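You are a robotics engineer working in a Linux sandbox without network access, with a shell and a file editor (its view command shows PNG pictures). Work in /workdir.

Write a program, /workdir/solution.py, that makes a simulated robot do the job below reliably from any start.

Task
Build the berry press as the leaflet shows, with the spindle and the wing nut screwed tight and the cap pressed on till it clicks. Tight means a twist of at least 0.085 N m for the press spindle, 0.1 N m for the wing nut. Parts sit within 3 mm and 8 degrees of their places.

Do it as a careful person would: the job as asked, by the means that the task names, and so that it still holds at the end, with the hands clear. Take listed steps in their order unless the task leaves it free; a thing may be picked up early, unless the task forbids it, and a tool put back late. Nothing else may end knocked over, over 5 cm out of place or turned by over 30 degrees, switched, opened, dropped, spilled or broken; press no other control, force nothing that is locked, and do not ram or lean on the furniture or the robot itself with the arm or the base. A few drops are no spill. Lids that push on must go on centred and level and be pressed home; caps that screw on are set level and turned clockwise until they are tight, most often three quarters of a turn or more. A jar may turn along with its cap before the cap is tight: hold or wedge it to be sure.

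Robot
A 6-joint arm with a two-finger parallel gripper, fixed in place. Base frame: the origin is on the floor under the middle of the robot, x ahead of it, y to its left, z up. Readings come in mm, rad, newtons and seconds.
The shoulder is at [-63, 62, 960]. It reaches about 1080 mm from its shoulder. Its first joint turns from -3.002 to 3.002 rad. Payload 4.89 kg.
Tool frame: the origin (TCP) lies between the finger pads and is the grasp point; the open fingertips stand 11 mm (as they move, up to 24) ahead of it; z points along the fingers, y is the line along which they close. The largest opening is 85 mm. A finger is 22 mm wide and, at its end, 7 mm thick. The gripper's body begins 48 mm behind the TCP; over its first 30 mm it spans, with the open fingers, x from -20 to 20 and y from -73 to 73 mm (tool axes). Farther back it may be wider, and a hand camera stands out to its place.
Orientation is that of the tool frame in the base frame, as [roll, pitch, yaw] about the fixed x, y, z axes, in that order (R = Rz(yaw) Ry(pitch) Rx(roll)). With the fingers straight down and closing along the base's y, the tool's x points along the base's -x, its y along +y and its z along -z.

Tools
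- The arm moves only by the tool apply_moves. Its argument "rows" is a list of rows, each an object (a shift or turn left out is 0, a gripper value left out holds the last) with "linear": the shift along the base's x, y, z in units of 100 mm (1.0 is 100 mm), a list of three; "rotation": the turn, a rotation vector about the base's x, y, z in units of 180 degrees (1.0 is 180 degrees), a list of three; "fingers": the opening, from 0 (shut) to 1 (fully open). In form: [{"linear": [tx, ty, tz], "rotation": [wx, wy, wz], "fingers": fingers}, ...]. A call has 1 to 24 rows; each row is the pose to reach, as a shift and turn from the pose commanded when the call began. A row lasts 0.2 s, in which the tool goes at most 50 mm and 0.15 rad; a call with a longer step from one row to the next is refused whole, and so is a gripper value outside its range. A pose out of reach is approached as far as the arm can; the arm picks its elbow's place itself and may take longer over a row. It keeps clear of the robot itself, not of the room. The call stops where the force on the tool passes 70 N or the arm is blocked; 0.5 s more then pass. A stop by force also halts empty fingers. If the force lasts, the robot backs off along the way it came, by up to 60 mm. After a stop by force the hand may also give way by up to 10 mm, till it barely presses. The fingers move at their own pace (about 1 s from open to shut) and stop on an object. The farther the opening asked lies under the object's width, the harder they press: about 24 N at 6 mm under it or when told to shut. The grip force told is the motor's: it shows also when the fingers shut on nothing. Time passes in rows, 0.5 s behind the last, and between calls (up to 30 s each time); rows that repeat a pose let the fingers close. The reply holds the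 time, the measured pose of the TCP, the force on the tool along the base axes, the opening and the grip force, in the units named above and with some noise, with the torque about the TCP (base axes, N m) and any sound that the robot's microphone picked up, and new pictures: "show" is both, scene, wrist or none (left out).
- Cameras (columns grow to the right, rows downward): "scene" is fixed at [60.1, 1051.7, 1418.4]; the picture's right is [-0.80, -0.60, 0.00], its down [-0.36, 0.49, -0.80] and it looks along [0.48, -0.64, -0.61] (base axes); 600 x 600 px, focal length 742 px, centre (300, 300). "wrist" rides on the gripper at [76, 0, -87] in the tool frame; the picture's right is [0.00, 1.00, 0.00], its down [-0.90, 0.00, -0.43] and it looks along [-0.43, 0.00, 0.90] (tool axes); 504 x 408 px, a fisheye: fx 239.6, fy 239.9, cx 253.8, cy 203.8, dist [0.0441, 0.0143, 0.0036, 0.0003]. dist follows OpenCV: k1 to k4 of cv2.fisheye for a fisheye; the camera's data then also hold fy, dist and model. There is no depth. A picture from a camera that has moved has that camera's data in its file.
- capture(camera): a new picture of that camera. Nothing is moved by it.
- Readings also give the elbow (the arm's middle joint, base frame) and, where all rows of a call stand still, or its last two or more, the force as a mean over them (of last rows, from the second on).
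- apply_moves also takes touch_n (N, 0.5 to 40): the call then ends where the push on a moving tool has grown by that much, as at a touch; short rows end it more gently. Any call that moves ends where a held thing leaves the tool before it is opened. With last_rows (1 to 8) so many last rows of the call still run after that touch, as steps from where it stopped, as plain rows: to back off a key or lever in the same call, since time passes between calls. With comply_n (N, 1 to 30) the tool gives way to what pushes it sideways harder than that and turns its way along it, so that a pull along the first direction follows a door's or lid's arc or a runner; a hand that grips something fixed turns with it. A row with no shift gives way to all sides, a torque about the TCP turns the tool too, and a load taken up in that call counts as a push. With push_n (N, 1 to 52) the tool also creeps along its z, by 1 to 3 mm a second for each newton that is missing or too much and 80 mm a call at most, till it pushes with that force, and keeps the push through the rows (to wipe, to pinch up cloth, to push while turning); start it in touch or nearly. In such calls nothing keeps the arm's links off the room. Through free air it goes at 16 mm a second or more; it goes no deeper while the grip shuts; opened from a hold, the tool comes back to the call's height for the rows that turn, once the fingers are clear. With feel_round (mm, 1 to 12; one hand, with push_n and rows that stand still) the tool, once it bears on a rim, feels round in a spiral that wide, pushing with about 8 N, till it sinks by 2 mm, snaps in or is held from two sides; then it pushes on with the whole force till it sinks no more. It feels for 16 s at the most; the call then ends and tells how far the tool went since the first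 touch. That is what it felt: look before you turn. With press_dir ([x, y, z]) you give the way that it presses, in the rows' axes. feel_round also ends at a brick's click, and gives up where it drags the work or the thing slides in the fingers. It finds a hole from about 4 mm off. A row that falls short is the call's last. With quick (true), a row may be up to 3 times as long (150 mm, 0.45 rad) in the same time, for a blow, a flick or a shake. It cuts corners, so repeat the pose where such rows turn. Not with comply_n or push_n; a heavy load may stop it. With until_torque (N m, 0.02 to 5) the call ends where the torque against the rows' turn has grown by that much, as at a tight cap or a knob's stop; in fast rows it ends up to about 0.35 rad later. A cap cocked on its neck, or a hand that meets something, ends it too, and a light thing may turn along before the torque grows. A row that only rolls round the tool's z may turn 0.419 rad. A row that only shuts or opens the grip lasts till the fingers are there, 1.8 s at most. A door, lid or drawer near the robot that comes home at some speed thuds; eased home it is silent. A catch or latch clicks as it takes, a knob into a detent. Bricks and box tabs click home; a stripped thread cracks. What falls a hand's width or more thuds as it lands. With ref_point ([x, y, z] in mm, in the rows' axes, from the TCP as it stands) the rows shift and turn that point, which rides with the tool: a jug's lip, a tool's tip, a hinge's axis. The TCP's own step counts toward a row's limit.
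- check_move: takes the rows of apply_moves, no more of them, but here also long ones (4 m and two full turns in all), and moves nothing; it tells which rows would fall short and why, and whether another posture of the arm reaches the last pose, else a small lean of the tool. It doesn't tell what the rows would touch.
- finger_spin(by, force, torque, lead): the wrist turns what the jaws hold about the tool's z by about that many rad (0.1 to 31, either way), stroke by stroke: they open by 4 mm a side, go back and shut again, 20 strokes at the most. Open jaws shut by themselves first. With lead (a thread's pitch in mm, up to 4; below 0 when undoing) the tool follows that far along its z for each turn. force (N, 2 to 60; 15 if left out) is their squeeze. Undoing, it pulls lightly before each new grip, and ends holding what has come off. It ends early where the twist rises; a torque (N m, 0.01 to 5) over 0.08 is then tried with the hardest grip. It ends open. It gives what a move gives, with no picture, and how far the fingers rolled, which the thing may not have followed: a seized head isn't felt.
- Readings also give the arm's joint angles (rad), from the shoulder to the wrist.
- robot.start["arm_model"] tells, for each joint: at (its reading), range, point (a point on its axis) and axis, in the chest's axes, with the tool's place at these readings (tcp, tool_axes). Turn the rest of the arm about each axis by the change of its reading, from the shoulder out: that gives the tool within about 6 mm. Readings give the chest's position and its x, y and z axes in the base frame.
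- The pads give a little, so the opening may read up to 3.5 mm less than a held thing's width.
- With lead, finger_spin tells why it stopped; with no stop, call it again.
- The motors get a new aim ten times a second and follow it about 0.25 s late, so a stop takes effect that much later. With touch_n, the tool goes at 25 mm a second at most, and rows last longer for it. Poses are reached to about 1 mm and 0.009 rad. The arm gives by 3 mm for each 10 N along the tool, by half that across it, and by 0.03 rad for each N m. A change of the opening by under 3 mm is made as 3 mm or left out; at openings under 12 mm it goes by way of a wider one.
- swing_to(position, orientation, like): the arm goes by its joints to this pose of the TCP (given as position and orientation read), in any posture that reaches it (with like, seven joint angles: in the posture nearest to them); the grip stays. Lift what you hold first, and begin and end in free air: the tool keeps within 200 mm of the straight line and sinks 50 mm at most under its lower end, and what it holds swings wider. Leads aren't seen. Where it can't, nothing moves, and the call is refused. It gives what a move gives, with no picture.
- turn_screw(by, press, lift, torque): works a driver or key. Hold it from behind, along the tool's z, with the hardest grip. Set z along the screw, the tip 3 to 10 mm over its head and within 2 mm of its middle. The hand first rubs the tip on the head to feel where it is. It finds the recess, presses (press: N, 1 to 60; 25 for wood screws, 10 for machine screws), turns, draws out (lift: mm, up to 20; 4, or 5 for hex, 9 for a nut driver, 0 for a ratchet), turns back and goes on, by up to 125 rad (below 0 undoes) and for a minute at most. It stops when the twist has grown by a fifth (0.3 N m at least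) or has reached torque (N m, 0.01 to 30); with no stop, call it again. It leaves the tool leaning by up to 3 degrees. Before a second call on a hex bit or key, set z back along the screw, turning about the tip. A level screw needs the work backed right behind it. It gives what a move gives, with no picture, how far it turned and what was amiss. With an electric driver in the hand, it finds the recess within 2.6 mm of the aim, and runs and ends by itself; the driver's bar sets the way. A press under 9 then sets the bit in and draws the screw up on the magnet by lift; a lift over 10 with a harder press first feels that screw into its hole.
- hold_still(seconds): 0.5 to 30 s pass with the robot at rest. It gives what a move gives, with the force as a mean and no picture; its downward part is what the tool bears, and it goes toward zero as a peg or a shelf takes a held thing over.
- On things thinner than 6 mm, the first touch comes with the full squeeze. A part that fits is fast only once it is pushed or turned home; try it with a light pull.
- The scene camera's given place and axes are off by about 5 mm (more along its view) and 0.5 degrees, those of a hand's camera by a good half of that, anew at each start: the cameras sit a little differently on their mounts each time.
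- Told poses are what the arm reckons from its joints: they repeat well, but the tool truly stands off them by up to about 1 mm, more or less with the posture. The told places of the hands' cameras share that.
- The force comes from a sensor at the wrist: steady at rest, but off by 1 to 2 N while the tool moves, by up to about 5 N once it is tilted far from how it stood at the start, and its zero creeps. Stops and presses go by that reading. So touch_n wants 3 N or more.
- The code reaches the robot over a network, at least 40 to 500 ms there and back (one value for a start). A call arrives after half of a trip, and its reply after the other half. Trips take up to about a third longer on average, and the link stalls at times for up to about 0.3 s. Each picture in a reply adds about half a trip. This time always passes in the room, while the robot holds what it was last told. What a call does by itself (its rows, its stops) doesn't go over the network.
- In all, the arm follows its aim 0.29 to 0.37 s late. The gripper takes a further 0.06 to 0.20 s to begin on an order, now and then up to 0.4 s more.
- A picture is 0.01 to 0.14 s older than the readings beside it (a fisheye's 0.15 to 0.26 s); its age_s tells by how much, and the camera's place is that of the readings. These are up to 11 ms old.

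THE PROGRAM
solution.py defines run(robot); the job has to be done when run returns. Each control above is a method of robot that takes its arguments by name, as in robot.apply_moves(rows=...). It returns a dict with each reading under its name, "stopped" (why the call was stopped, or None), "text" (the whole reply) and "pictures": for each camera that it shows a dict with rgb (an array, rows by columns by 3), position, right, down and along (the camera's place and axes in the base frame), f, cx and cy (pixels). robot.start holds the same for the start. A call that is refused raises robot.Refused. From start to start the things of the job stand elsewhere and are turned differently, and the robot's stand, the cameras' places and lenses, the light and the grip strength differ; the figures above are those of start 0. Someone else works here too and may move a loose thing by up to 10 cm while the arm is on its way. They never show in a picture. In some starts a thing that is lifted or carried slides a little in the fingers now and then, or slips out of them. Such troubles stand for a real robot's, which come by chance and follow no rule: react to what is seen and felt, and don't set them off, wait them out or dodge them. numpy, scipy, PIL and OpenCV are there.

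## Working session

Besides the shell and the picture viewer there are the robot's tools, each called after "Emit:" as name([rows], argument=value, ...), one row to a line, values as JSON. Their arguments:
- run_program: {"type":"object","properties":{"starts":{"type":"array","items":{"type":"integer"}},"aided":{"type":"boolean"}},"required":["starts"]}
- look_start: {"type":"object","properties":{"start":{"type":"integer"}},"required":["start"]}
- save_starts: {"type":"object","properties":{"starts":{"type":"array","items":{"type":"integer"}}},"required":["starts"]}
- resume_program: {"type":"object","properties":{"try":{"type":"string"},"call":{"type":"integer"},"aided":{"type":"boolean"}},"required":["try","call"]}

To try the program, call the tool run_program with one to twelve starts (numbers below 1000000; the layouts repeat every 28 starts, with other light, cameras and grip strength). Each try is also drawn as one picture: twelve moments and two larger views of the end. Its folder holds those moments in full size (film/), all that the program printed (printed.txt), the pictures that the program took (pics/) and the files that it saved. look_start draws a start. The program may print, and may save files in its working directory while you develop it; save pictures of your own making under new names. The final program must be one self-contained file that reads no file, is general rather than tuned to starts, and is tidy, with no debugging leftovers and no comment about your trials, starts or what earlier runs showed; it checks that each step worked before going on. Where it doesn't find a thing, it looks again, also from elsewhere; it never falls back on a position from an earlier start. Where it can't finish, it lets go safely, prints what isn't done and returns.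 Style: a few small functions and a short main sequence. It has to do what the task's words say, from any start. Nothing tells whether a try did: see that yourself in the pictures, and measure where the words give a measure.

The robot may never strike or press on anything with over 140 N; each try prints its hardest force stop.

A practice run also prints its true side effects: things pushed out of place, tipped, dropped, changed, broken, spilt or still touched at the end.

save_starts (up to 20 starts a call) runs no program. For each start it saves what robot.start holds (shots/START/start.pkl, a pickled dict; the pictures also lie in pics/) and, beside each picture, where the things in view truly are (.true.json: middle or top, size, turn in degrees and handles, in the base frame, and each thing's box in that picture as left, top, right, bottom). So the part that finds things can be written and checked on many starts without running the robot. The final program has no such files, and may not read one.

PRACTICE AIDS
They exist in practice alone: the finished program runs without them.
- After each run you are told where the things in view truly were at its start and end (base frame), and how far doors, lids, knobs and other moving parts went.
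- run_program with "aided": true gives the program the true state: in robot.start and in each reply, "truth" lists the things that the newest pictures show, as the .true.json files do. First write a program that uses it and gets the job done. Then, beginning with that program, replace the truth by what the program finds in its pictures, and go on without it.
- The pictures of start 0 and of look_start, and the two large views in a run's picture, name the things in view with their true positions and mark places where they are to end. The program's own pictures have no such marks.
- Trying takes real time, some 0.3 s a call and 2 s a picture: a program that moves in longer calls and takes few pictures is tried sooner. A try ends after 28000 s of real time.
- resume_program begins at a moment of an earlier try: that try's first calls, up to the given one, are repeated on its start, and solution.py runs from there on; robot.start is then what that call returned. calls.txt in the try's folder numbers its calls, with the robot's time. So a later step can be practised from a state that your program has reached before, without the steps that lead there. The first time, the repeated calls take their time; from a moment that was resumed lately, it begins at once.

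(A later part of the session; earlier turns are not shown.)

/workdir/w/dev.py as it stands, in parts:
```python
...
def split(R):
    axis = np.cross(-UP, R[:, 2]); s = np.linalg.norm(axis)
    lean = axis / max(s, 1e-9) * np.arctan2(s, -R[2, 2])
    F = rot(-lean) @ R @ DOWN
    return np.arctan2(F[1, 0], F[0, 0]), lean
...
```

Emit:
run_program(starts=[208,209,210,211,212,213,214,215,216,217,218,219], aided=false)

```text
start 208: the program ran to its end; ended at 1267 s after 480 calls; force stops 0; side effects: none; picture: runs/045_start208/film.png
truly, at the start (base frame, mm): iron press pan middle [605.0, 470.0, 769.0], turned -90.0 degrees; oak stave middle [475.0, 800.0, 785.0], turned 0.0 degrees; oak stave middle [475.0, 755.0, 785.0], turned 0.0 degrees; oak stave middle [475.0, 710.0, 785.0], turned 0.0 degrees; oak stave middle [475.0, 665.0, 785.0], turned 0.0 degrees; oak stave middle [475.0, 620.0, 785.0], turned 0.0 degrees; oak stave middle [535.0, 800.0, 785.0], turned 0.0 degrees; oak stave middle [535.0, 755.0, 785.0], turned 0.0 degrees; oak stave middle [535.0, 710.0, 785.0], turned 0.0 degrees; oak stave middle [535.0, 665.0, 785.0], turned 0.0 degrees; oak stave middle [535.0, 620.0, 785.0], turned 0.0 degrees; steel hoop middle [443.0, 482.0, 757.0], turned 86.0 degrees; pressing plate middle [655.0, 210.0, 783.0], turned -90.0 degrees; pressing block middle [550.0, 305.0, 757.0], turned -90.0 degrees; pressing block middle [480.0, 305.0, 757.0], turned -90.0 degrees; thrust washer middle [704.0, 81.0, 744.0], turned -179.0 degrees
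truly, at the end (base frame, mm): iron press pan middle [605.0, 470.0, 769.0], turned -90.0 degrees; oak stave middle [661.0, 455.0, 809.0], turned 72.0 degrees; oak stave middle [587.0, 509.0, 809.0], turned 36.0 degrees; oak stave middle [644.0, 430.0, 809.0], turned 36.0 degrees; oak stave middle [616.0, 518.0, 809.0], turned 0.0 degrees; oak stave middle [587.0, 431.0, 809.0], turned -36.0 degrees; oak stave middle [615.0, 421.0, 809.0], turned 0.0 degrees; oak stave middle [644.0, 509.0, 809.0], turned -36.0 degrees; oak stave middle [569.0, 454.0, 809.0], turned 108.0 degrees; oak stave middle [662.0, 485.0, 809.0], turned 108.0 degrees; oak stave middle [569.0, 485.0, 809.0], turned 72.0 degrees; steel hoop middle [616.0, 470.0, 835.0], turned 90.0 degrees; pressing plate middle [615.0, 469.0, 817.0], turned -59.0 degrees; pressing block middle [615.0, 470.0, 857.0], turned -90.0 degrees; pressing block middle [616.0, 469.0, 871.0], turned 180.0 degrees; thrust washer middle [615.0, 469.0, 882.0], turned -74.0 degrees
The press is built.

start 209: the program ran to its end; ended at 1344 s after 503 calls; force stops 0; side effects: none; picture: runs/045_start209/film.png
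truly, at the start (base frame, mm): iron press pan middle [563.0, 561.0, 769.0], turned -3.0 degrees; oak stave middle [425.0, 850.0, 785.0], turned 0.0 degrees; oak stave middle [425.0, 805.0, 785.0], turned 0.0 degrees; oak stave middle [425.0, 760.0, 785.0], turned 0.0 degrees; oak stave middle [425.0, 715.0, 785.0], turned 0.0 degrees; oak stave middle [425.0, 670.0, 785.0], turned 0.0 degrees; oak stave middle [485.0, 850.0, 785.0], turned 0.0 degrees; oak stave middle [485.0, 805.0, 785.0], turned 0.0 degrees; oak stave middle [485.0, 760.0, 785.0], turned 0.0 degrees; oak stave middle [485.0, 715.0, 785.0], turned 0.0 degrees; oak stave middle [485.0, 670.0, 785.0], turned 0.0 degrees; steel hoop middle [595.0, 760.0, 757.0], turned -90.0 degrees; pressing plate middle [605.0, 260.0, 783.0], turned -90.0 degrees; pressing block middle [500.0, 355.0, 757.0], turned -90.0 degrees; pressing block middle [430.0, 355.0, 757.0], turned -90.0 degrees; thrust washer middle [611.0, 103.0, 744.0], turned -133.0 degrees
truly, at the end (base frame, mm): iron press pan middle [564.0, 561.0, 769.0], turned -3.0 degrees; oak stave middle [582.0, 616.0, 809.0], turned -21.0 degrees; oak stave middle [524.0, 545.0, 809.0], turned 123.0 degrees; oak stave middle [606.0, 597.0, 809.0], turned 122.0 degrees; oak stave middle [516.0, 573.0, 809.0], turned 87.0 degrees; oak stave middle [602.0, 540.0, 809.0], turned 51.0 degrees; oak stave middle [613.0, 569.0, 809.0], turned -93.0 degrees; oak stave middle [527.0, 602.0, 809.0], turned -129.0 degrees; oak stave middle [576.0, 524.0, 809.0], turned 15.0 degrees; oak stave middle [552.0, 618.0, 809.0], turned 15.0 degrees; oak stave middle [547.0, 526.0, 809.0], turned -21.0 degrees; steel hoop middle [566.0, 571.0, 835.0], turned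 -4.0 degrees; pressing plate middle [564.0, 571.0, 817.0], turned -63.0 degrees; pressing block middle [565.0, 571.0, 857.0], turned 176.0 degrees; pressing block middle [565.0, 572.0, 871.0], turned -93.0 degrees; thrust washer middle [564.0, 571.0, 882.0], turned -94.0 degrees
Trying again: the washer slipped out of the fingers.
The press is built.

start 210: the program ran to its end; ended at 1330 s after 522 calls; force stops 0; side effects: none; picture: runs/045_start210/film.png
truly, at the start (base frame, mm): iron press pan middle [439.0, 578.0, 769.0], turned 43.0 degrees; oak stave middle [325.0, 900.0, 785.0], turned 0.0 degrees; oak stave middle [325.0, 855.0, 785.0], turned 0.0 degrees; oak stave middle [325.0, 810.0, 785.0], turned 0.0 degrees; oak stave middle [325.0, 765.0, 785.0], turned 0.0 degrees; oak stave middle [325.0, 720.0, 785.0], turned 0.0 degrees; oak stave middle [385.0, 900.0, 785.0], turned 0.0 degrees; oak stave middle [385.0, 855.0, 785.0], turned 0.0 degrees; oak stave middle [385.0, 810.0, 785.0], turned 0.0 degrees; oak stave middle [385.0, 765.0, 785.0], turned 0.0 degrees; oak stave middle [385.0, 720.0, 785.0], turned 0.0 degrees; steel hoop middle [495.0, 810.0, 757.0], turned -90.0 degrees; pressing plate middle [505.0, 310.0, 783.0], turned -90.0 degrees; pressing block middle [400.0, 405.0, 757.0], turned -90.0 degrees; pressing block middle [296.0, 385.0, 757.0], turned 37.0 degrees; thrust washer middle [498.0, 138.0, 744.0], turned -102.0 degrees
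truly, at the end (base frame, mm): iron press pan middle [438.0, 578.0, 769.0], turned 42.0 degrees; oak stave middle [412.0, 630.0, 809.0], turned 24.0 degrees; oak stave middle [422.0, 538.0, 809.0], turned -12.0 degrees; oak stave middle [442.0, 633.0, 809.0], turned -12.0 degrees; oak stave middle [396.0, 553.0, 809.0], turned 132.0 degrees; oak stave middle [480.0, 591.0, 809.0], turned 96.0 degrees; oak stave middle [467.0, 618.0, 809.0], turned -47.0 degrees; oak stave middle [383.0, 580.0, 809.0], turned -84.0 degrees; oak stave middle [474.0, 562.0, 809.0], turned 60.0 degrees; oak stave middle [390.0, 609.0, 809.0], turned 60.0 degrees; oak stave middle [452.0, 541.0, 809.0], turned 24.0 degrees; steel hoop middle [432.0, 586.0, 835.0], turned 43.0 degrees; pressing plate middle [431.0, 585.0, 817.0], turned -77.0 degrees; pressing block middle [431.0, 585.0, 857.0], turned -138.0 degrees; pressing block middle [431.0, 586.0, 871.0], turned 132.0 degrees; thrust washer middle [432.0, 586.0, 882.0], turned -61.0 degrees
Trying again: the block has moved.
The press is built.

start 211: the program ran to its end; ended at 1196 s after 481 calls; force stops 0; side effects: none; picture: runs/045_start211/film.png
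truly, at the start (base frame, mm): iron press pan middle [541.0, 476.0, 769.0], turned 0.0 degrees; oak stave middle [425.0, 800.0, 785.0], turned 0.0 degrees; oak stave middle [425.0, 755.0, 785.0], turned 0.0 degrees; oak stave middle [425.0, 710.0, 785.0], turned 0.0 degrees; oak stave middle [425.0, 665.0, 785.0], turned 0.0 degrees; oak stave middle [425.0, 620.0, 785.0], turned 0.0 degrees; oak stave middle [485.0, 800.0, 785.0], turned 0.0 degrees; oak stave middle [485.0, 755.0, 785.0], turned 0.0 degrees; oak stave middle [485.0, 710.0, 785.0], turned 0.0 degrees; oak stave middle [485.0, 665.0, 785.0], turned 0.0 degrees; oak stave middle [485.0, 620.0, 785.0], turned 0.0 degrees; steel hoop middle [595.0, 710.0, 757.0], turned -90.0 degrees; pressing plate middle [530.0, 54.0, 773.0], turned 50.0 degrees; pressing block middle [500.0, 305.0, 757.0], turned -90.0 degrees; pressing block middle [399.0, 384.0, 757.0], turned 51.0 degrees; thrust washer middle [377.0, 244.0, 753.0], turned 135.0 degrees
truly, at the end (base frame, mm): iron press pan middle [541.0, 476.0, 769.0], turned 0.0 degrees; oak stave middle [556.0, 533.0, 809.0], turned -19.0 degrees; oak stave middle [502.0, 459.0, 809.0], turned -54.0 degrees; oak stave middle [581.0, 515.0, 809.0], turned -54.0 degrees; oak stave middle [493.0, 487.0, 809.0], turned 90.0 degrees; oak stave middle [580.0, 458.0, 809.0], turned 54.0 degrees; oak stave middle [590.0, 486.0, 809.0], turned -90.0 degrees; oak stave middle [502.0, 515.0, 809.0], turned 54.0 degrees; oak stave middle [556.0, 441.0, 809.0], turned 18.0 degrees; oak stave middle [526.0, 533.0, 809.0], turned 18.0 degrees; oak stave middle [526.0, 441.0, 809.0], turned -18.0 degrees; steel hoop middle [542.0, 488.0, 835.0], turned 0.0 degrees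; pressing plate middle [541.0, 486.0, 817.0], turned 74.0 degrees; pressing block middle [541.0, 487.0, 857.0], turned 180.0 degrees; pressing block middle [542.0, 486.0, 871.0], turned 89.0 degrees; thrust washer middle [542.0, 486.0, 882.0], turned 172.0 degrees
The press is built.

start 212: the program ran to its end; ended at 1238 s after 525 calls; force stops 0; side effects: none; picture: runs/045_start212/film.png
truly, at the start (base frame, mm): iron press pan middle [485.0, 465.0, 769.0], turned -89.0 degrees; oak stave middle [459.0, 754.0, 785.0], turned 0.0 degrees; oak stave middle [459.0, 709.0, 785.0], turned 0.0 degrees; oak stave middle [459.0, 664.0, 785.0], turned 0.0 degrees; oak stave middle [459.0, 619.0, 785.0], turned 0.0 degrees; oak stave middle [459.0, 574.0, 785.0], turned 0.0 degrees; oak stave middle [519.0, 754.0, 785.0], turned 0.0 degrees; oak stave middle [519.0, 709.0, 785.0], turned 0.0 degrees; oak stave middle [519.0, 664.0, 785.0], turned 0.0 degrees; oak stave middle [519.0, 619.0, 785.0], turned 0.0 degrees; oak stave middle [519.0, 574.0, 785.0], turned 0.0 degrees; steel hoop middle [629.0, 664.0, 757.0], turned -90.0 degrees; pressing plate middle [639.0, 164.0, 783.0], turned -90.0 degrees; pressing block middle [534.0, 259.0, 757.0], turned -90.0 degrees; pressing block middle [464.0, 259.0, 757.0], turned -90.0 degrees; thrust washer middle [637.0, 56.0, 754.0], turned -171.0 degrees
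truly, at the end (base frame, mm): iron press pan middle [485.0, 465.0, 769.0], turned -89.0 degrees; oak stave middle [541.0, 451.0, 809.0], turned 73.0 degrees; oak stave middle [465.0, 505.0, 809.0], turned 37.0 degrees; oak stave middle [524.0, 427.0, 809.0], turned 37.0 degrees; oak stave middle [494.0, 514.0, 809.0], turned 1.0 degrees; oak stave middle [467.0, 425.0, 809.0], turned -35.0 degrees; oak stave middle [495.0, 417.0, 809.0], turned 1.0 degrees; oak stave middle [523.0, 505.0, 809.0], turned -35.0 degrees; oak stave middle [448.0, 450.0, 809.0], turned 109.0 degrees; oak stave middle [541.0, 481.0, 809.0], turned 109.0 degrees; oak stave middle [448.0, 480.0, 809.0], turned 73.0 degrees; steel hoop middle [494.0, 466.0, 835.0], turned 91.0 degrees; pressing plate middle [495.0, 466.0, 817.0], turned -60.0 degrees; pressing block middle [494.0, 466.0, 857.0], turned -89.0 degrees; pressing block middle [494.0, 466.0, 871.0], turned -179.0 degrees; thrust washer middle [495.0, 466.0, 882.0], turned -126.0 degrees
Trying again: the block has moved.
Trying again: the block slipped out of the fingers.
The press is built.

start 213: the program ran to its end; ended at 1091 s after 480 calls; force stops 0; side effects: none; picture: runs/045_start213/film.png
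truly, at the start (base frame, mm): iron press pan middle [639.0, 417.0, 769.0], turned -96.0 degrees; oak stave middle [475.0, 750.0, 785.0], turned 0.0 degrees; oak stave middle [475.0, 705.0, 785.0], turned 0.0 degrees; oak stave middle [475.0, 660.0, 785.0], turned 0.0 degrees; oak stave middle [475.0, 615.0, 785.0], turned 0.0 degrees; oak stave middle [475.0, 570.0, 785.0], turned 0.0 degrees; oak stave middle [535.0, 750.0, 785.0], turned 0.0 degrees; oak stave middle [535.0, 705.0, 785.0], turned 0.0 degrees; oak stave middle [535.0, 660.0, 785.0], turned 0.0 degrees; oak stave middle [535.0, 615.0, 785.0], turned 0.0 degrees; oak stave middle [535.0, 570.0, 785.0], turned 0.0 degrees; steel hoop middle [645.0, 660.0, 757.0], turned -90.0 degrees; pressing plate middle [655.0, 160.0, 783.0], turned -90.0 degrees; pressing block middle [550.0, 255.0, 757.0], turned -90.0 degrees; pressing block middle [480.0, 255.0, 757.0], turned -90.0 degrees; thrust washer middle [464.0, 119.0, 754.0], turned -139.0 degrees
truly, at the end (base frame, mm): iron press pan middle [639.0, 417.0, 769.0], turned -96.0 degrees; oak stave middle [694.0, 395.0, 809.0], turned 66.0 degrees; oak stave middle [625.0, 458.0, 809.0], turned 30.0 degrees; oak stave middle [673.0, 373.0, 809.0], turned 29.0 degrees; oak stave middle [655.0, 464.0, 809.0], turned -6.0 degrees; oak stave middle [616.0, 380.0, 809.0], turned -42.0 degrees; oak stave middle [644.0, 368.0, 809.0], turned -6.0 degrees; oak stave middle [682.0, 452.0, 809.0], turned -42.0 degrees; oak stave middle [602.0, 406.0, 809.0], turned 102.0 degrees; oak stave middle [697.0, 425.0, 809.0], turned 102.0 degrees; oak stave middle [605.0, 436.0, 809.0], turned 66.0 degrees; steel hoop middle [650.0, 416.0, 835.0], turned 84.0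 degrees; pressing plate middle [650.0, 416.0, 817.0], turned -82.0 degrees; pressing block middle [650.0, 416.0, 857.0], turned -96.0 degrees; pressing block middle [650.0, 416.0, 871.0], turned 173.0 degrees; thrust washer middle [649.0, 415.0, 882.0], turned -112.0 degrees
The press is built.

start 214: the program ran to its end; ended at 1450 s after 575 calls; force stops 0; side effects: none; picture: runs/045_start214/film.png
truly, at the start (base frame, mm): iron press pan middle [424.0, 551.0, 769.0], turned 76.0 degrees; oak stave middle [425.0, 850.0, 785.0], turned 0.0 degrees; oak stave middle [425.0, 805.0, 785.0], turned 0.0 degrees; oak stave middle [425.0, 760.0, 785.0], turned 0.0 degrees; oak stave middle [425.0, 715.0, 785.0], turned 0.0 degrees; oak stave middle [425.0, 670.0, 785.0], turned 0.0 degrees; oak stave middle [485.0, 850.0, 785.0], turned 0.0 degrees; oak stave middle [485.0, 805.0, 785.0], turned 0.0 degrees; oak stave middle [485.0, 760.0, 785.0], turned 0.0 degrees; oak stave middle [485.0, 715.0, 785.0], turned 0.0 degrees; oak stave middle [485.0, 670.0, 785.0], turned 0.0 degrees; steel hoop middle [595.0, 760.0, 757.0], turned -90.0 degrees; pressing plate middle [605.0, 260.0, 783.0], turned -90.0 degrees; pressing block middle [500.0, 355.0, 757.0], turned -90.0 degrees; pressing block middle [395.0, 367.0, 757.0], turned 152.0 degrees; thrust washer middle [500.0, 265.0, 754.0], turned -90.0 degrees
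truly, at the end (base frame, mm): iron press pan middle [424.0, 550.0, 769.0], turned 76.0 degrees; oak stave middle [455.0, 526.0, 809.0], turned -122.0 degrees; oak stave middle [451.0, 583.0, 809.0], turned 130.0 degrees; oak stave middle [432.0, 507.0, 809.0], turned 22.0 degrees; oak stave middle [396.0, 597.0, 809.0], turned 22.0 degrees; oak stave middle [403.0, 505.0, 809.0], turned -14.0 degrees; oak stave middle [425.0, 599.0, 809.0], turned -14.0 degrees; oak stave middle [373.0, 578.0, 809.0], turned -122.0 degrees; oak stave middle [377.0, 521.0, 809.0], turned 130.0 degrees; oak stave middle [462.0, 556.0, 809.0], turned 94.0 degrees; oak stave middle [366.0, 549.0, 809.0], turned 94.0 degrees; steel hoop middle [414.0, 551.0, 835.0], turned 76.0 degrees; pressing plate middle [415.0, 553.0, 817.0], turned -33.0 degrees; pressing block middle [414.0, 553.0, 857.0], turned -104.0 degrees; pressing block middle [414.0, 552.0, 871.0], turned 166.0 degrees; thrust washer middle [414.0, 552.0, 882.0], turned -59.0 degrees
Trying again: the stave did not go in.
Trying again: the wing nut slipped out of the fingers.
The press is built.

start 215: the program ran to its end; ended at 1269 s after 578 calls; force stops 0; side effects: none; picture: runs/045_start215/film.png
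truly, at the start (base frame, mm): iron press pan middle [489.0, 573.0, 769.0], turned 137.0 degrees; oak stave middle [399.0, 902.0, 785.0], turned 2.0 degrees; oak stave middle [400.0, 857.0, 785.0], turned 2.0 degrees; oak stave middle [402.0, 812.0, 785.0], turned 2.0 degrees; oak stave middle [403.0, 767.0, 785.0], turned 2.0 degrees; oak stave middle [405.0, 722.0, 785.0], turned 2.0 degrees; oak stave middle [459.0, 904.0, 785.0], turned 2.0 degrees; oak stave middle [460.0, 859.0, 785.0], turned 2.0 degrees; oak stave middle [462.0, 814.0, 785.0], turned 2.0 degrees; oak stave middle [463.0, 769.0, 785.0], turned 2.0 degrees; oak stave middle [465.0, 724.0, 785.0], turned 2.0 degrees; steel hoop middle [572.0, 818.0, 757.0], turned -88.0 degrees; pressing plate middle [598.0, 318.0, 783.0], turned -88.0 degrees; pressing block middle [490.0, 410.0, 757.0], turned -88.0 degrees; pressing block middle [395.0, 378.0, 757.0], turned 56.0 degrees; thrust washer middle [467.0, 200.0, 752.0], turned -6.0 degrees
truly, at the end (base frame, mm): iron press pan middle [490.0, 574.0, 769.0], turned 137.0 degrees; oak stave middle [441.0, 543.0, 809.0], turned -61.0 degrees; oak stave middle [531.0, 561.0, 809.0], turned -97.0 degrees; oak stave middle [435.0, 572.0, 809.0], turned 83.0 degrees; oak stave middle [463.0, 523.0, 809.0], turned -25.0 degrees; oak stave middle [519.0, 534.0, 809.0], turned 47.0 degrees; oak stave middle [447.0, 599.0, 809.0], turned -133.0 degrees; oak stave middle [492.0, 519.0, 809.0], turned 11.0 degrees; oak stave middle [503.0, 610.0, 809.0], turned -25.0 degrees; oak stave middle [526.0, 590.0, 809.0], turned 119.0 degrees; oak stave middle [474.0, 614.0, 809.0], turned -169.0 degrees; steel hoop middle [484.0, 568.0, 835.0], turned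 -42.0 degrees; pressing plate middle [483.0, 566.0, 817.0], turned -70.0 degrees; pressing block middle [483.0, 567.0, 857.0], turned -43.0 degrees; pressing block middle [483.0, 566.0, 871.0], turned 47.0 degrees; thrust washer middle [483.0, 567.0, 882.0], turned 108.0 degrees
Trying again: the stave slipped out of the fingers.
Trying again: the fingers missed the stave.
Trying again: the stave slipped out of the fingers.
Trying again: the block slipped out of the fingers.
The press is built.

start 216: the program ran to its end; ended at 1136 s after 502 calls; force stops 0; side effects: none; picture: runs/045_start216/film.png
truly, at the start (base frame, mm): iron press pan middle [324.0, 529.0, 769.0], turned 53.0 degrees; oak stave middle [325.0, 850.0, 785.0], turned 0.0 degrees; oak stave middle [325.0, 805.0, 785.0], turned 0.0 degrees; oak stave middle [325.0, 760.0, 785.0], turned 0.0 degrees; oak stave middle [325.0, 715.0, 785.0], turned 0.0 degrees; oak stave middle [325.0, 670.0, 785.0], turned 0.0 degrees; oak stave middle [385.0, 850.0, 785.0], turned 0.0 degrees; oak stave middle [385.0, 805.0, 785.0], turned 0.0 degrees; oak stave middle [385.0, 760.0, 785.0], turned 0.0 degrees; oak stave middle [385.0, 715.0, 785.0], turned 0.0 degrees; oak stave middle [385.0, 670.0, 785.0], turned 0.0 degrees; steel hoop middle [495.0, 760.0, 757.0], turned -90.0 degrees; pressing plate middle [505.0, 260.0, 783.0], turned -90.0 degrees; pressing block middle [400.0, 355.0, 757.0], turned -90.0 degrees; pressing block middle [330.0, 355.0, 757.0], turned -90.0 degrees; thrust washer middle [400.0, 265.0, 754.0], turned -90.0 degrees
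truly, at the end (base frame, mm): iron press pan middle [324.0, 529.0, 769.0], turned 53.0 degrees; oak stave middle [289.0, 575.0, 809.0], turned 35.0 degrees; oak stave middle [315.0, 487.0, 809.0], turned -1.0 degrees; oak stave middle [317.0, 584.0, 809.0], turned -1.0 degrees; oak stave middle [286.0, 497.0, 809.0], turned -37.0 degrees; oak stave middle [363.0, 549.0, 809.0], turned 107.0 degrees; oak stave middle [345.0, 574.0, 809.0], turned -37.0 degrees; oak stave middle [270.0, 521.0, 809.0], turned 107.0 degrees; oak stave middle [362.0, 519.0, 809.0], turned 71.0 degrees; oak stave middle [271.0, 552.0, 809.0], turned 71.0 degrees; oak stave middle [344.0, 496.0, 809.0], turned 35.0 degrees; steel hoop middle [317.0, 536.0, 835.0], turned 53.0 degrees; pressing plate middle [316.0, 535.0, 817.0], turned -67.0 degrees; pressing block middle [316.0, 535.0, 857.0], turned -127.0 degrees; pressing block middle [316.0, 536.0, 871.0], turned 143.0 degrees; thrust washer middle [316.0, 535.0, 882.0], turned -69.0 degrees
The press is built.

start 217: the program ran to its end; ended at 1089 s after 480 calls; force stops 0; side effects: none; picture: runs/045_start217/film.png
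truly, at the start (base frame, mm): iron press pan middle [519.0, 565.0, 769.0], turned -84.0 degrees; oak stave middle [375.0, 850.0, 785.0], turned 0.0 degrees; oak stave middle [375.0, 805.0, 785.0], turned 0.0 degrees; oak stave middle [375.0, 760.0, 785.0], turned 0.0 degrees; oak stave middle [375.0, 715.0, 785.0], turned 0.0 degrees; oak stave middle [375.0, 670.0, 785.0], turned 0.0 degrees; oak stave middle [435.0, 850.0, 785.0], turned 0.0 degrees; oak stave middle [435.0, 805.0, 785.0], turned 0.0 degrees; oak stave middle [435.0, 760.0, 785.0], turned 0.0 degrees; oak stave middle [435.0, 715.0, 785.0], turned 0.0 degrees; oak stave middle [435.0, 670.0, 785.0], turned 0.0 degrees; steel hoop middle [545.0, 760.0, 757.0], turned -90.0 degrees; pressing plate middle [555.0, 260.0, 783.0], turned -90.0 degrees; pressing block middle [450.0, 355.0, 757.0], turned -90.0 degrees; pressing block middle [351.0, 338.0, 757.0], turned -155.0 degrees; thrust washer middle [558.0, 143.0, 750.0], turned -48.0 degrees
truly, at the end (base frame, mm): iron press pan middle [519.0, 565.0, 769.0], turned -84.0 degrees; oak stave middle [577.0, 555.0, 809.0], turned -102.0 degrees; oak stave middle [496.0, 602.0, 809.0], turned 42.0 degrees; oak stave middle [561.0, 530.0, 809.0], turned 42.0 degrees; oak stave middle [523.0, 614.0, 809.0], turned 6.0 degrees; oak stave middle [505.0, 523.0, 809.0], turned -30.0 degrees; oak stave middle [534.0, 518.0, 809.0], turned 6.0 degrees; oak stave middle [553.0, 608.0, 809.0], turned -30.0 degrees; oak stave middle [485.0, 545.0, 809.0], turned 114.0 degrees; oak stave middle [573.0, 586.0, 809.0], turned 114.0 degrees; oak stave middle [481.0, 575.0, 809.0], turned 78.0 degrees; steel hoop middle [529.0, 565.0, 835.0], turned 96.0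 degrees; pressing plate middle [529.0, 566.0, 817.0], turned -54.0 degrees; pressing block middle [529.0, 566.0, 857.0], turned -84.0 degrees; pressing block middle [529.0, 566.0, 871.0], turned -174.0 degrees; thrust washer middle [529.0, 565.0, 882.0], turned -74.0 degrees
The press is built.

start 218: the program ran to its end; ended at 1138 s after 510 calls; force stops 0; side effects: none; picture: runs/045_start218/film.png
truly, at the start (base frame, mm): iron press pan middle [362.0, 542.0, 769.0], turned 13.0 degrees; oak stave middle [325.0, 850.0, 785.0], turned 0.0 degrees; oak stave middle [325.0, 805.0, 785.0], turned 0.0 degrees; oak stave middle [325.0, 760.0, 785.0], turned 0.0 degrees; oak stave middle [325.0, 715.0, 785.0], turned 0.0 degrees; oak stave middle [325.0, 670.0, 785.0], turned 0.0 degrees; oak stave middle [385.0, 850.0, 785.0], turned 0.0 degrees; oak stave middle [385.0, 805.0, 785.0], turned 0.0 degrees; oak stave middle [385.0, 760.0, 785.0], turned 0.0 degrees; oak stave middle [385.0, 715.0, 785.0], turned 0.0 degrees; oak stave middle [385.0, 670.0, 785.0], turned 0.0 degrees; steel hoop middle [495.0, 760.0, 757.0], turned -90.0 degrees; pressing plate middle [505.0, 260.0, 783.0], turned -90.0 degrees; pressing block middle [400.0, 355.0, 757.0], turned -90.0 degrees; pressing block middle [300.0, 369.0, 757.0], turned 1.0 degrees; thrust washer middle [425.0, 95.0, 744.0], turned -87.0 degrees
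truly, at the end (base frame, mm): iron press pan middle [362.0, 542.0, 769.0], turned 13.0 degrees; oak stave middle [365.0, 600.0, 809.0], turned -5.0 degrees; oak stave middle [329.0, 515.0, 809.0], turned 139.0 degrees; oak stave middle [393.0, 589.0, 809.0], turned 139.0 degrees; oak stave middle [313.0, 541.0, 809.0], turned 103.0 degrees; oak stave middle [405.0, 533.0, 809.0], turned 67.0 degrees; oak stave middle [407.0, 564.0, 809.0], turned -77.0 degrees; oak stave middle [316.0, 571.0, 809.0], turned 67.0 degrees; oak stave middle [385.0, 510.0, 809.0], turned 31.0 degrees; oak stave middle [336.0, 594.0, 809.0], turned 31.0 degrees; oak stave middle [356.0, 504.0, 809.0], turned -5.0 degrees; steel hoop middle [361.0, 552.0, 835.0], turned 13.0 degrees; pressing plate middle [360.0, 552.0, 817.0], turned -77.0 degrees; pressing block middle [360.0, 552.0, 857.0], turned -167.0 degrees; pressing block middle [361.0, 552.0, 871.0], turned 103.0 degrees; thrust washer middle [360.0, 552.0, 882.0], turned -44.0 degrees
The press is built.

start 219: the program ran to its end; ended at 1274 s after 494 calls; force stops 0; side effects: none; picture: runs/045_start219/film.png
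truly, at the start (base frame, mm): iron press pan middle [381.0, 435.0, 769.0], turned -141.0 degrees; oak stave middle [375.0, 750.0, 785.0], turned 0.0 degrees; oak stave middle [375.0, 705.0, 785.0], turned 0.0 degrees; oak stave middle [375.0, 660.0, 785.0], turned 0.0 degrees; oak stave middle [375.0, 615.0, 785.0], turned 0.0 degrees; oak stave middle [375.0, 570.0, 785.0], turned 0.0 degrees; oak stave middle [435.0, 750.0, 785.0], turned 0.0 degrees; oak stave middle [435.0, 705.0, 785.0], turned 0.0 degrees; oak stave middle [435.0, 660.0, 785.0], turned 0.0 degrees; oak stave middle [435.0, 615.0, 785.0], turned 0.0 degrees; oak stave middle [435.0, 570.0, 785.0], turned 0.0 degrees; steel hoop middle [545.0, 660.0, 757.0], turned -90.0 degrees; pressing plate middle [509.0, 10.0, 778.0], turned 60.0 degrees; pressing block middle [450.0, 255.0, 757.0], turned -90.0 degrees; pressing block middle [380.0, 255.0, 757.0], turned -90.0 degrees; thrust washer middle [422.0, -19.0, 744.0], turned 177.0 degrees
truly, at the end (base frame, mm): iron press pan middle [381.0, 435.0, 769.0], turned -142.0 degrees; oak stave middle [404.0, 382.0, 809.0], turned 20.0 degrees; oak stave middle [400.0, 474.0, 809.0], turned -16.0 degrees; oak stave middle [374.0, 381.0, 809.0], turned -16.0 degrees; oak stave middle [425.0, 458.0, 809.0], turned -51.0 degrees; oak stave middle [338.0, 426.0, 809.0], turned 92.0 degrees; oak stave middle [349.0, 397.0, 809.0], turned -52.0 degrees; oak stave middle [346.0, 454.0, 809.0], turned 56.0 degrees; oak stave middle [428.0, 401.0, 809.0], turned 57.0 degrees; oak stave middle [370.0, 473.0, 809.0], turned 20.0 degrees; steel hoop middle [386.0, 428.0, 835.0], turned -142.0 degrees; pressing plate middle [387.0, 427.0, 817.0], turned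 113.0 degrees; pressing block middle [387.0, 428.0, 857.0], turned -141.0 degrees; pressing block middle [387.0, 428.0, 871.0], turned 128.0 degrees; thrust washer middle [387.0, 428.0, 882.0], turned -115.0 degrees; wing nut middle [387.0, 427.0, 894.0], turned -112.0 degrees
The press is built.
```

```bash
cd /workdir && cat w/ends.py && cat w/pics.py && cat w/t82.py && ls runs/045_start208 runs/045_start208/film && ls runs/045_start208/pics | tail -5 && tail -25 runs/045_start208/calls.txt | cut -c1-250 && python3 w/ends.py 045
```

```text
# sheet of each try's last wrist pictures of the finished press (cap check views)
import sys,glob,cv2,numpy as np
ims=[]
for d in sorted(glob.glob(f'/workdir/runs/{sys.argv[1]}_*')):
    p=sorted(glob.glob(d+'/pics/*wrist*.png'),key=lambda s:int(s.split('/')[-1].split('_')[0]))[-1]
    im=cv2.imread(p)[30:270,112:392]; im=cv2.resize(im,None,fx=1.4,fy=1.4,interpolation=cv2.INTER_CUBIC)
    cv2.putText(im,d.split('start')[-1],(5,22),0,0.7,(0,255,255),2); ims.append(im)
while len(ims)%4: ims.append(ims[0]*0)
cv2.imwrite('/workdir/w/a.png',np.vstack([np.hstack(ims[i:i+4]) for i in range(0,len(ims),4)]))
exec(open('/workdir/w/lab.py').read())
import json
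CAM=np.eye(4); CAM[:3,:3]=np.array([[0,1,0],[-0.9026,0,-0.4305],[-0.4305,0,0.9026]]).T; CAM[:3,3]=(76.32,0,-86.46)
def pic_views(run,mount):
    V=[]
    for f in sorted(glob.glob(f'/workdir/runs/{run}/pics/*_wrist.json'))[1:]:
        j=json.load(open(f)); j['rgb']=cv2.imread(f[:-4]+'png')[:,:,::-1].copy()
        V.append((f[-14:-11],j))
    def mk(k,o=85):
        j=V[k][1]; T=np.eye(4); T[:3,:3]=np.column_stack([j['right'],j['down'],j['along']]); T[:3,3]=j['position']
        return View(j,Thing(gripper(o),T@inv(CAM)),mount)
    return V,mk
# way up of every stave as it sat in the pan: contrast at the stud's place against the mirrored place
exec(open('/workdir/w/lab.py').read())
import re
def contrast(views,way,x=7,z0=44,z1=57):
    lines=np.linspace([(-x,0,z0),(x,0,z0)],[(-x,0,z1),(x,0,z1)],40)
    return sum((np.diff(sample(v.image,v.project(apply(way.pose,lines))),axis=0)**2).sum() for v in views)
allr=[]; allh=[]
for d in sorted(sum((glob.glob(f'/workdir/runs/{r}_*/log.pkl') for r in sys.argv[1:]),[])):
    run=d.split('/')[3]; tr=open(f'/workdir/runs/{run}/trace.txt').read(); L=Log(run); r=[]; h=[]
    for k,c in enumerate(int(c) for c in re.findall(r'c(\d+)\]   SITS stave True',tr)):
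        ids=[i for i in L.ids if i<=c][-2:]; st=None
        s=Thing(STAVE,L.raw[ids[0]][5]["pan"]@leaflet_steps()[k][1]); V=[L.view(i) for i in ids]
        r.append(contrast(V,s)/contrast(V,end_for_end(s)))
    for c,at in re.findall(r'c(\d+)\] measure True stave \[([^\]]*)\] yaw \S+ tilt 0.0',tr):
        c=int(c); ids=[i for i in L.ids if i<=c][-2:]; st=L.raw[([i for i in L.ids if i>c]+L.ids[-1:])[0]][5]; at=np.array(at.split(),float)
        p=[p for n,p in st['loose'] if n=='stave' and norm(p[:3,3]-at)<0.3]
        if p: s=Thing(STAVE,p[0]); V=[L.view(i) for i in ids]; h.append(contrast(V,s)/contrast(V,end_for_end(s)))
    allr+=r; allh+=h
    if min(r)<1.5 or min(h)<1.5 or 'stave slipped' in tr: print(run,'slip'*('stave slipped' in tr),'pan',np.round(r,1),'holder',np.round(h,1))
print(np.percentile(allr,[0,1,5,25,50]),np.percentile(allh,[0,1,5,25,50]),len(allr))
runs/045_start208:
calls.txt
film
film.png
pics
printed.txt
solution.py

runs/045_start208/film:
00_0s.png
01_39s.png
02_69s.png
03_144s.png
04_209s.png
05_299s.png
06_370s.png
07_513s.png
08_765s.png
09_997s.png
10_1106s.png
11_1267s.png
518_wrist.png
531_wrist.json
531_wrist.png
533_wrist.json
533_wrist.png
456 1212.6 s apply_moves
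457 1213.0 s capture
458 1218.7 s apply_moves
459 1219.1 s capture
460 1222.2 s apply_moves
461 1224.0 s apply_moves
462 1225.9 s apply_moves
463 1232.8 s apply_moves
464 1235.8 s apply_moves
465 1236.2 s capture
466 1238.3 s apply_moves
467 1240.4 s apply_moves
468 1243.1 s apply_moves
469 1245.6 s apply_moves
470 1247.3 s apply_moves
471 1248.8 s apply_moves
472 1250.6 s apply_moves
473 1253.0 s apply_moves
474 1255.7 s apply_moves
475 1258.3 s apply_moves
476 1260.0 s apply_moves
477 1263.5 s apply_moves
478 1263.9 s capture
479 1266.6 s apply_moves
480 1267.0 s capture
```

View /workdir/w/a.png

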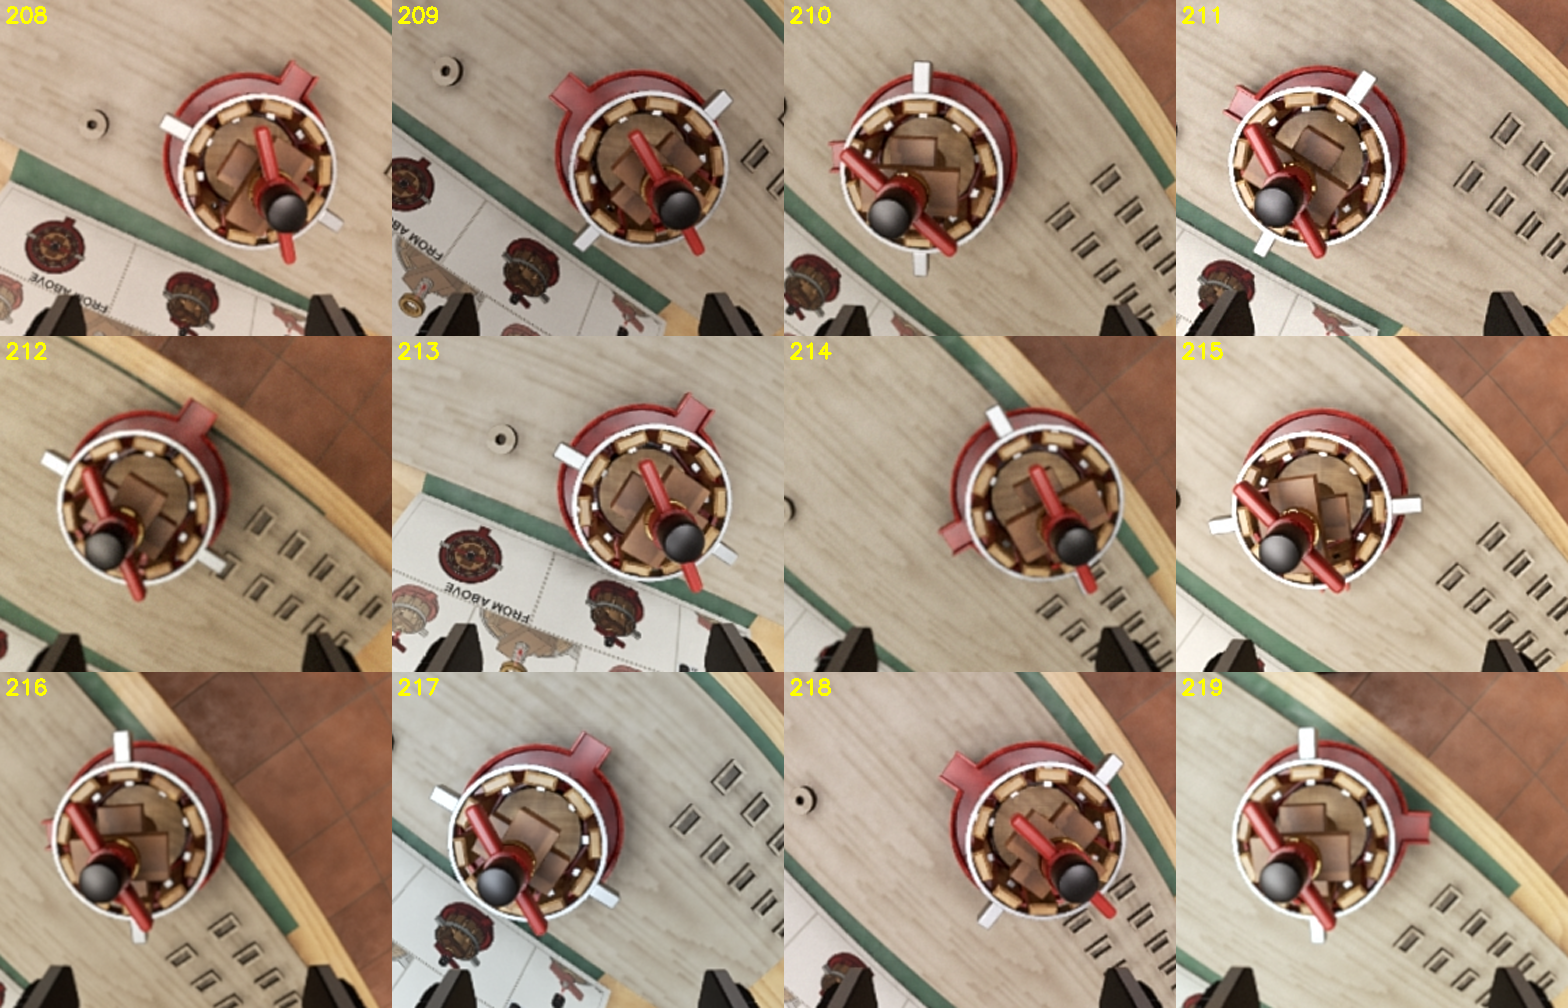

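```bash
cd /workdir && cat > w/studs.py <<'EOF'
# final-build runs: the two pictures taken after the tenth stave went in
import sys,glob,cv2,numpy as np
ims=[]
for d in sorted(glob.glob(f'/workdir/runs/{sys.argv[1]}_*')):
    if len(sys.argv)>2 and d.split('start')[-1] not in sys.argv[2:]: continue
    calls=[l.split()[-1] for l in open(d+'/calls.txt') if l.strip() and l.split()[0].isdigit()]
    n=calls[:calls.index('finger_spin')].count('capture')
    P=sorted(glob.glob(d+'/pics/*wrist*.png'),key=lambda s:int(s.split('/')[-1].split('_')[0]))
    P=P[len(P)-calls.count('capture'):]
    for p in P[n-12:n-10]:
        im=cv2.imread(p)[0:300,92:412]; im=cv2.resize(im,None,fx=2.2,fy=2.2,interpolation=cv2.INTER_CUBIC)
        cv2.putText(im,d.split('start')[-1],(5,22),0,0.7,(0,255,255),2); ims.append(im)
cv2.imwrite('/workdir/w/a.png',np.vstack([np.hstack(ims[i:i+2]) for i in range(0,len(ims),2)]))
EOF
python3 w/studs.py 045 214 215
```

```text
(no output)
```

View /workdir/w/a.png

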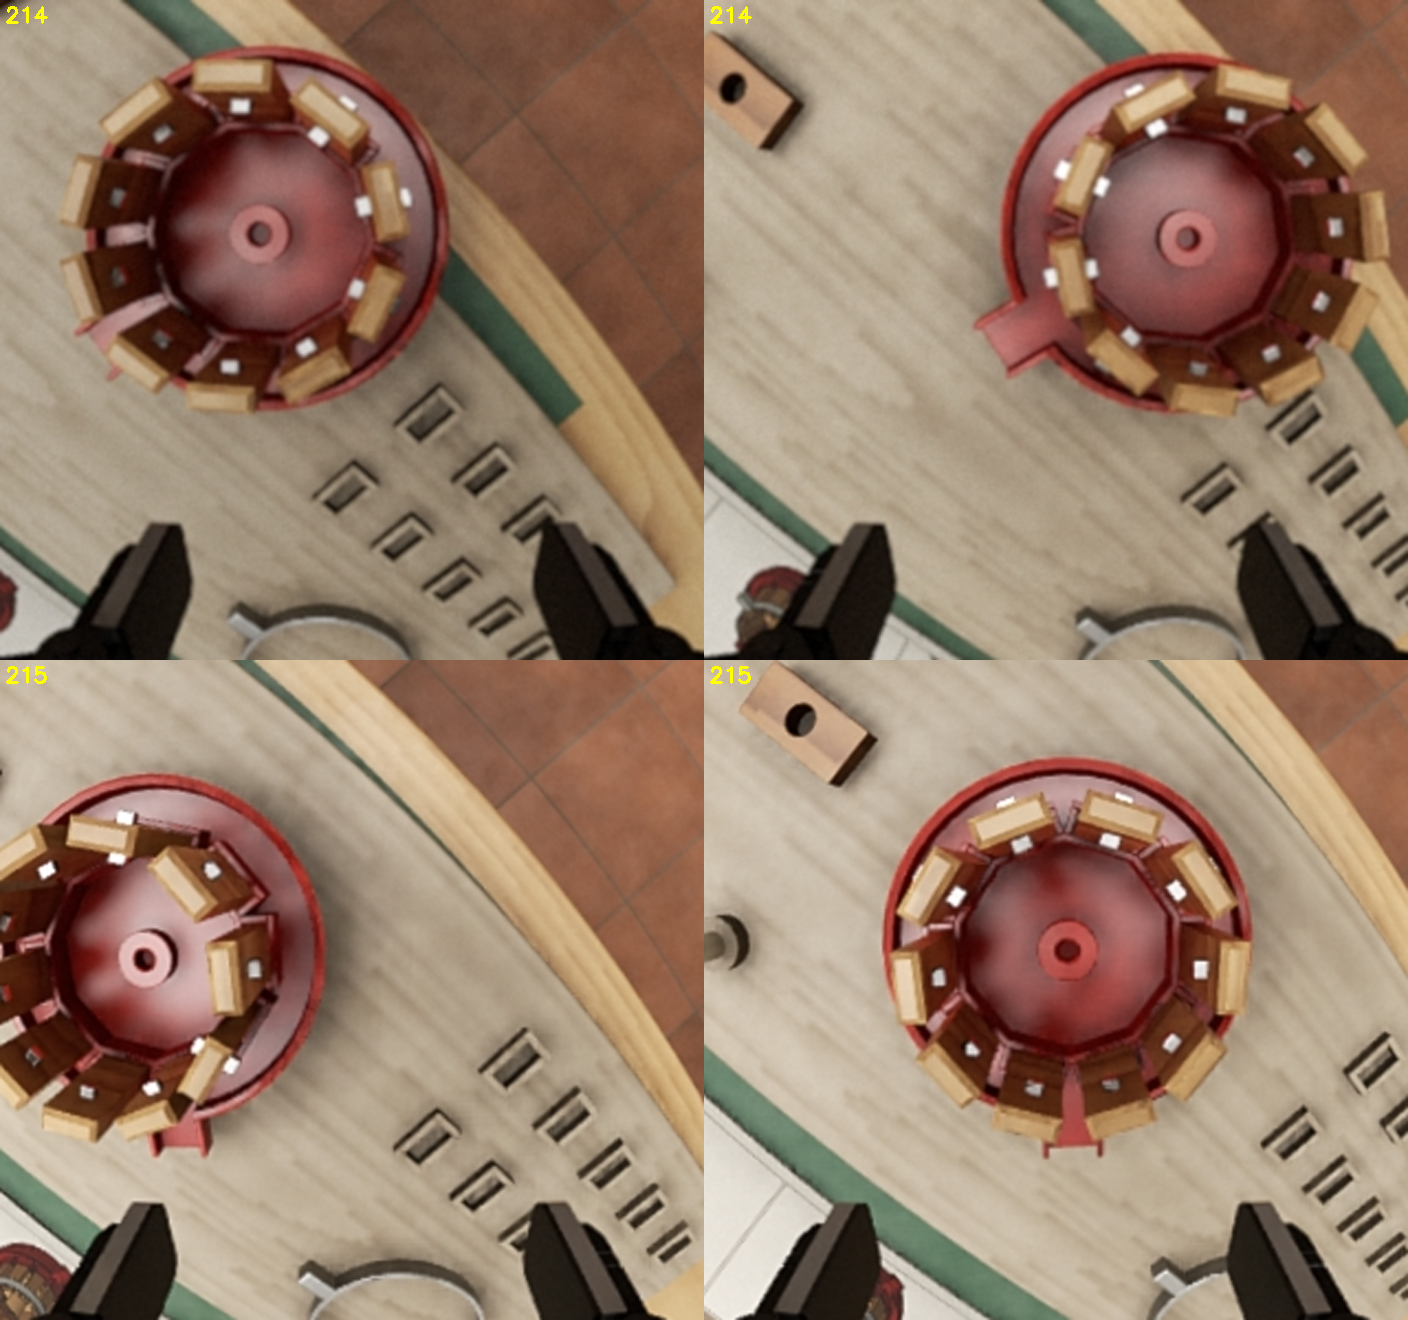

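```bash
cd /workdir && md5sum solution.py && cmp solution.py runs/045_start208/solution.py
```

```text
6d5b39641a288d108c442c14c148a177  solution.py
```

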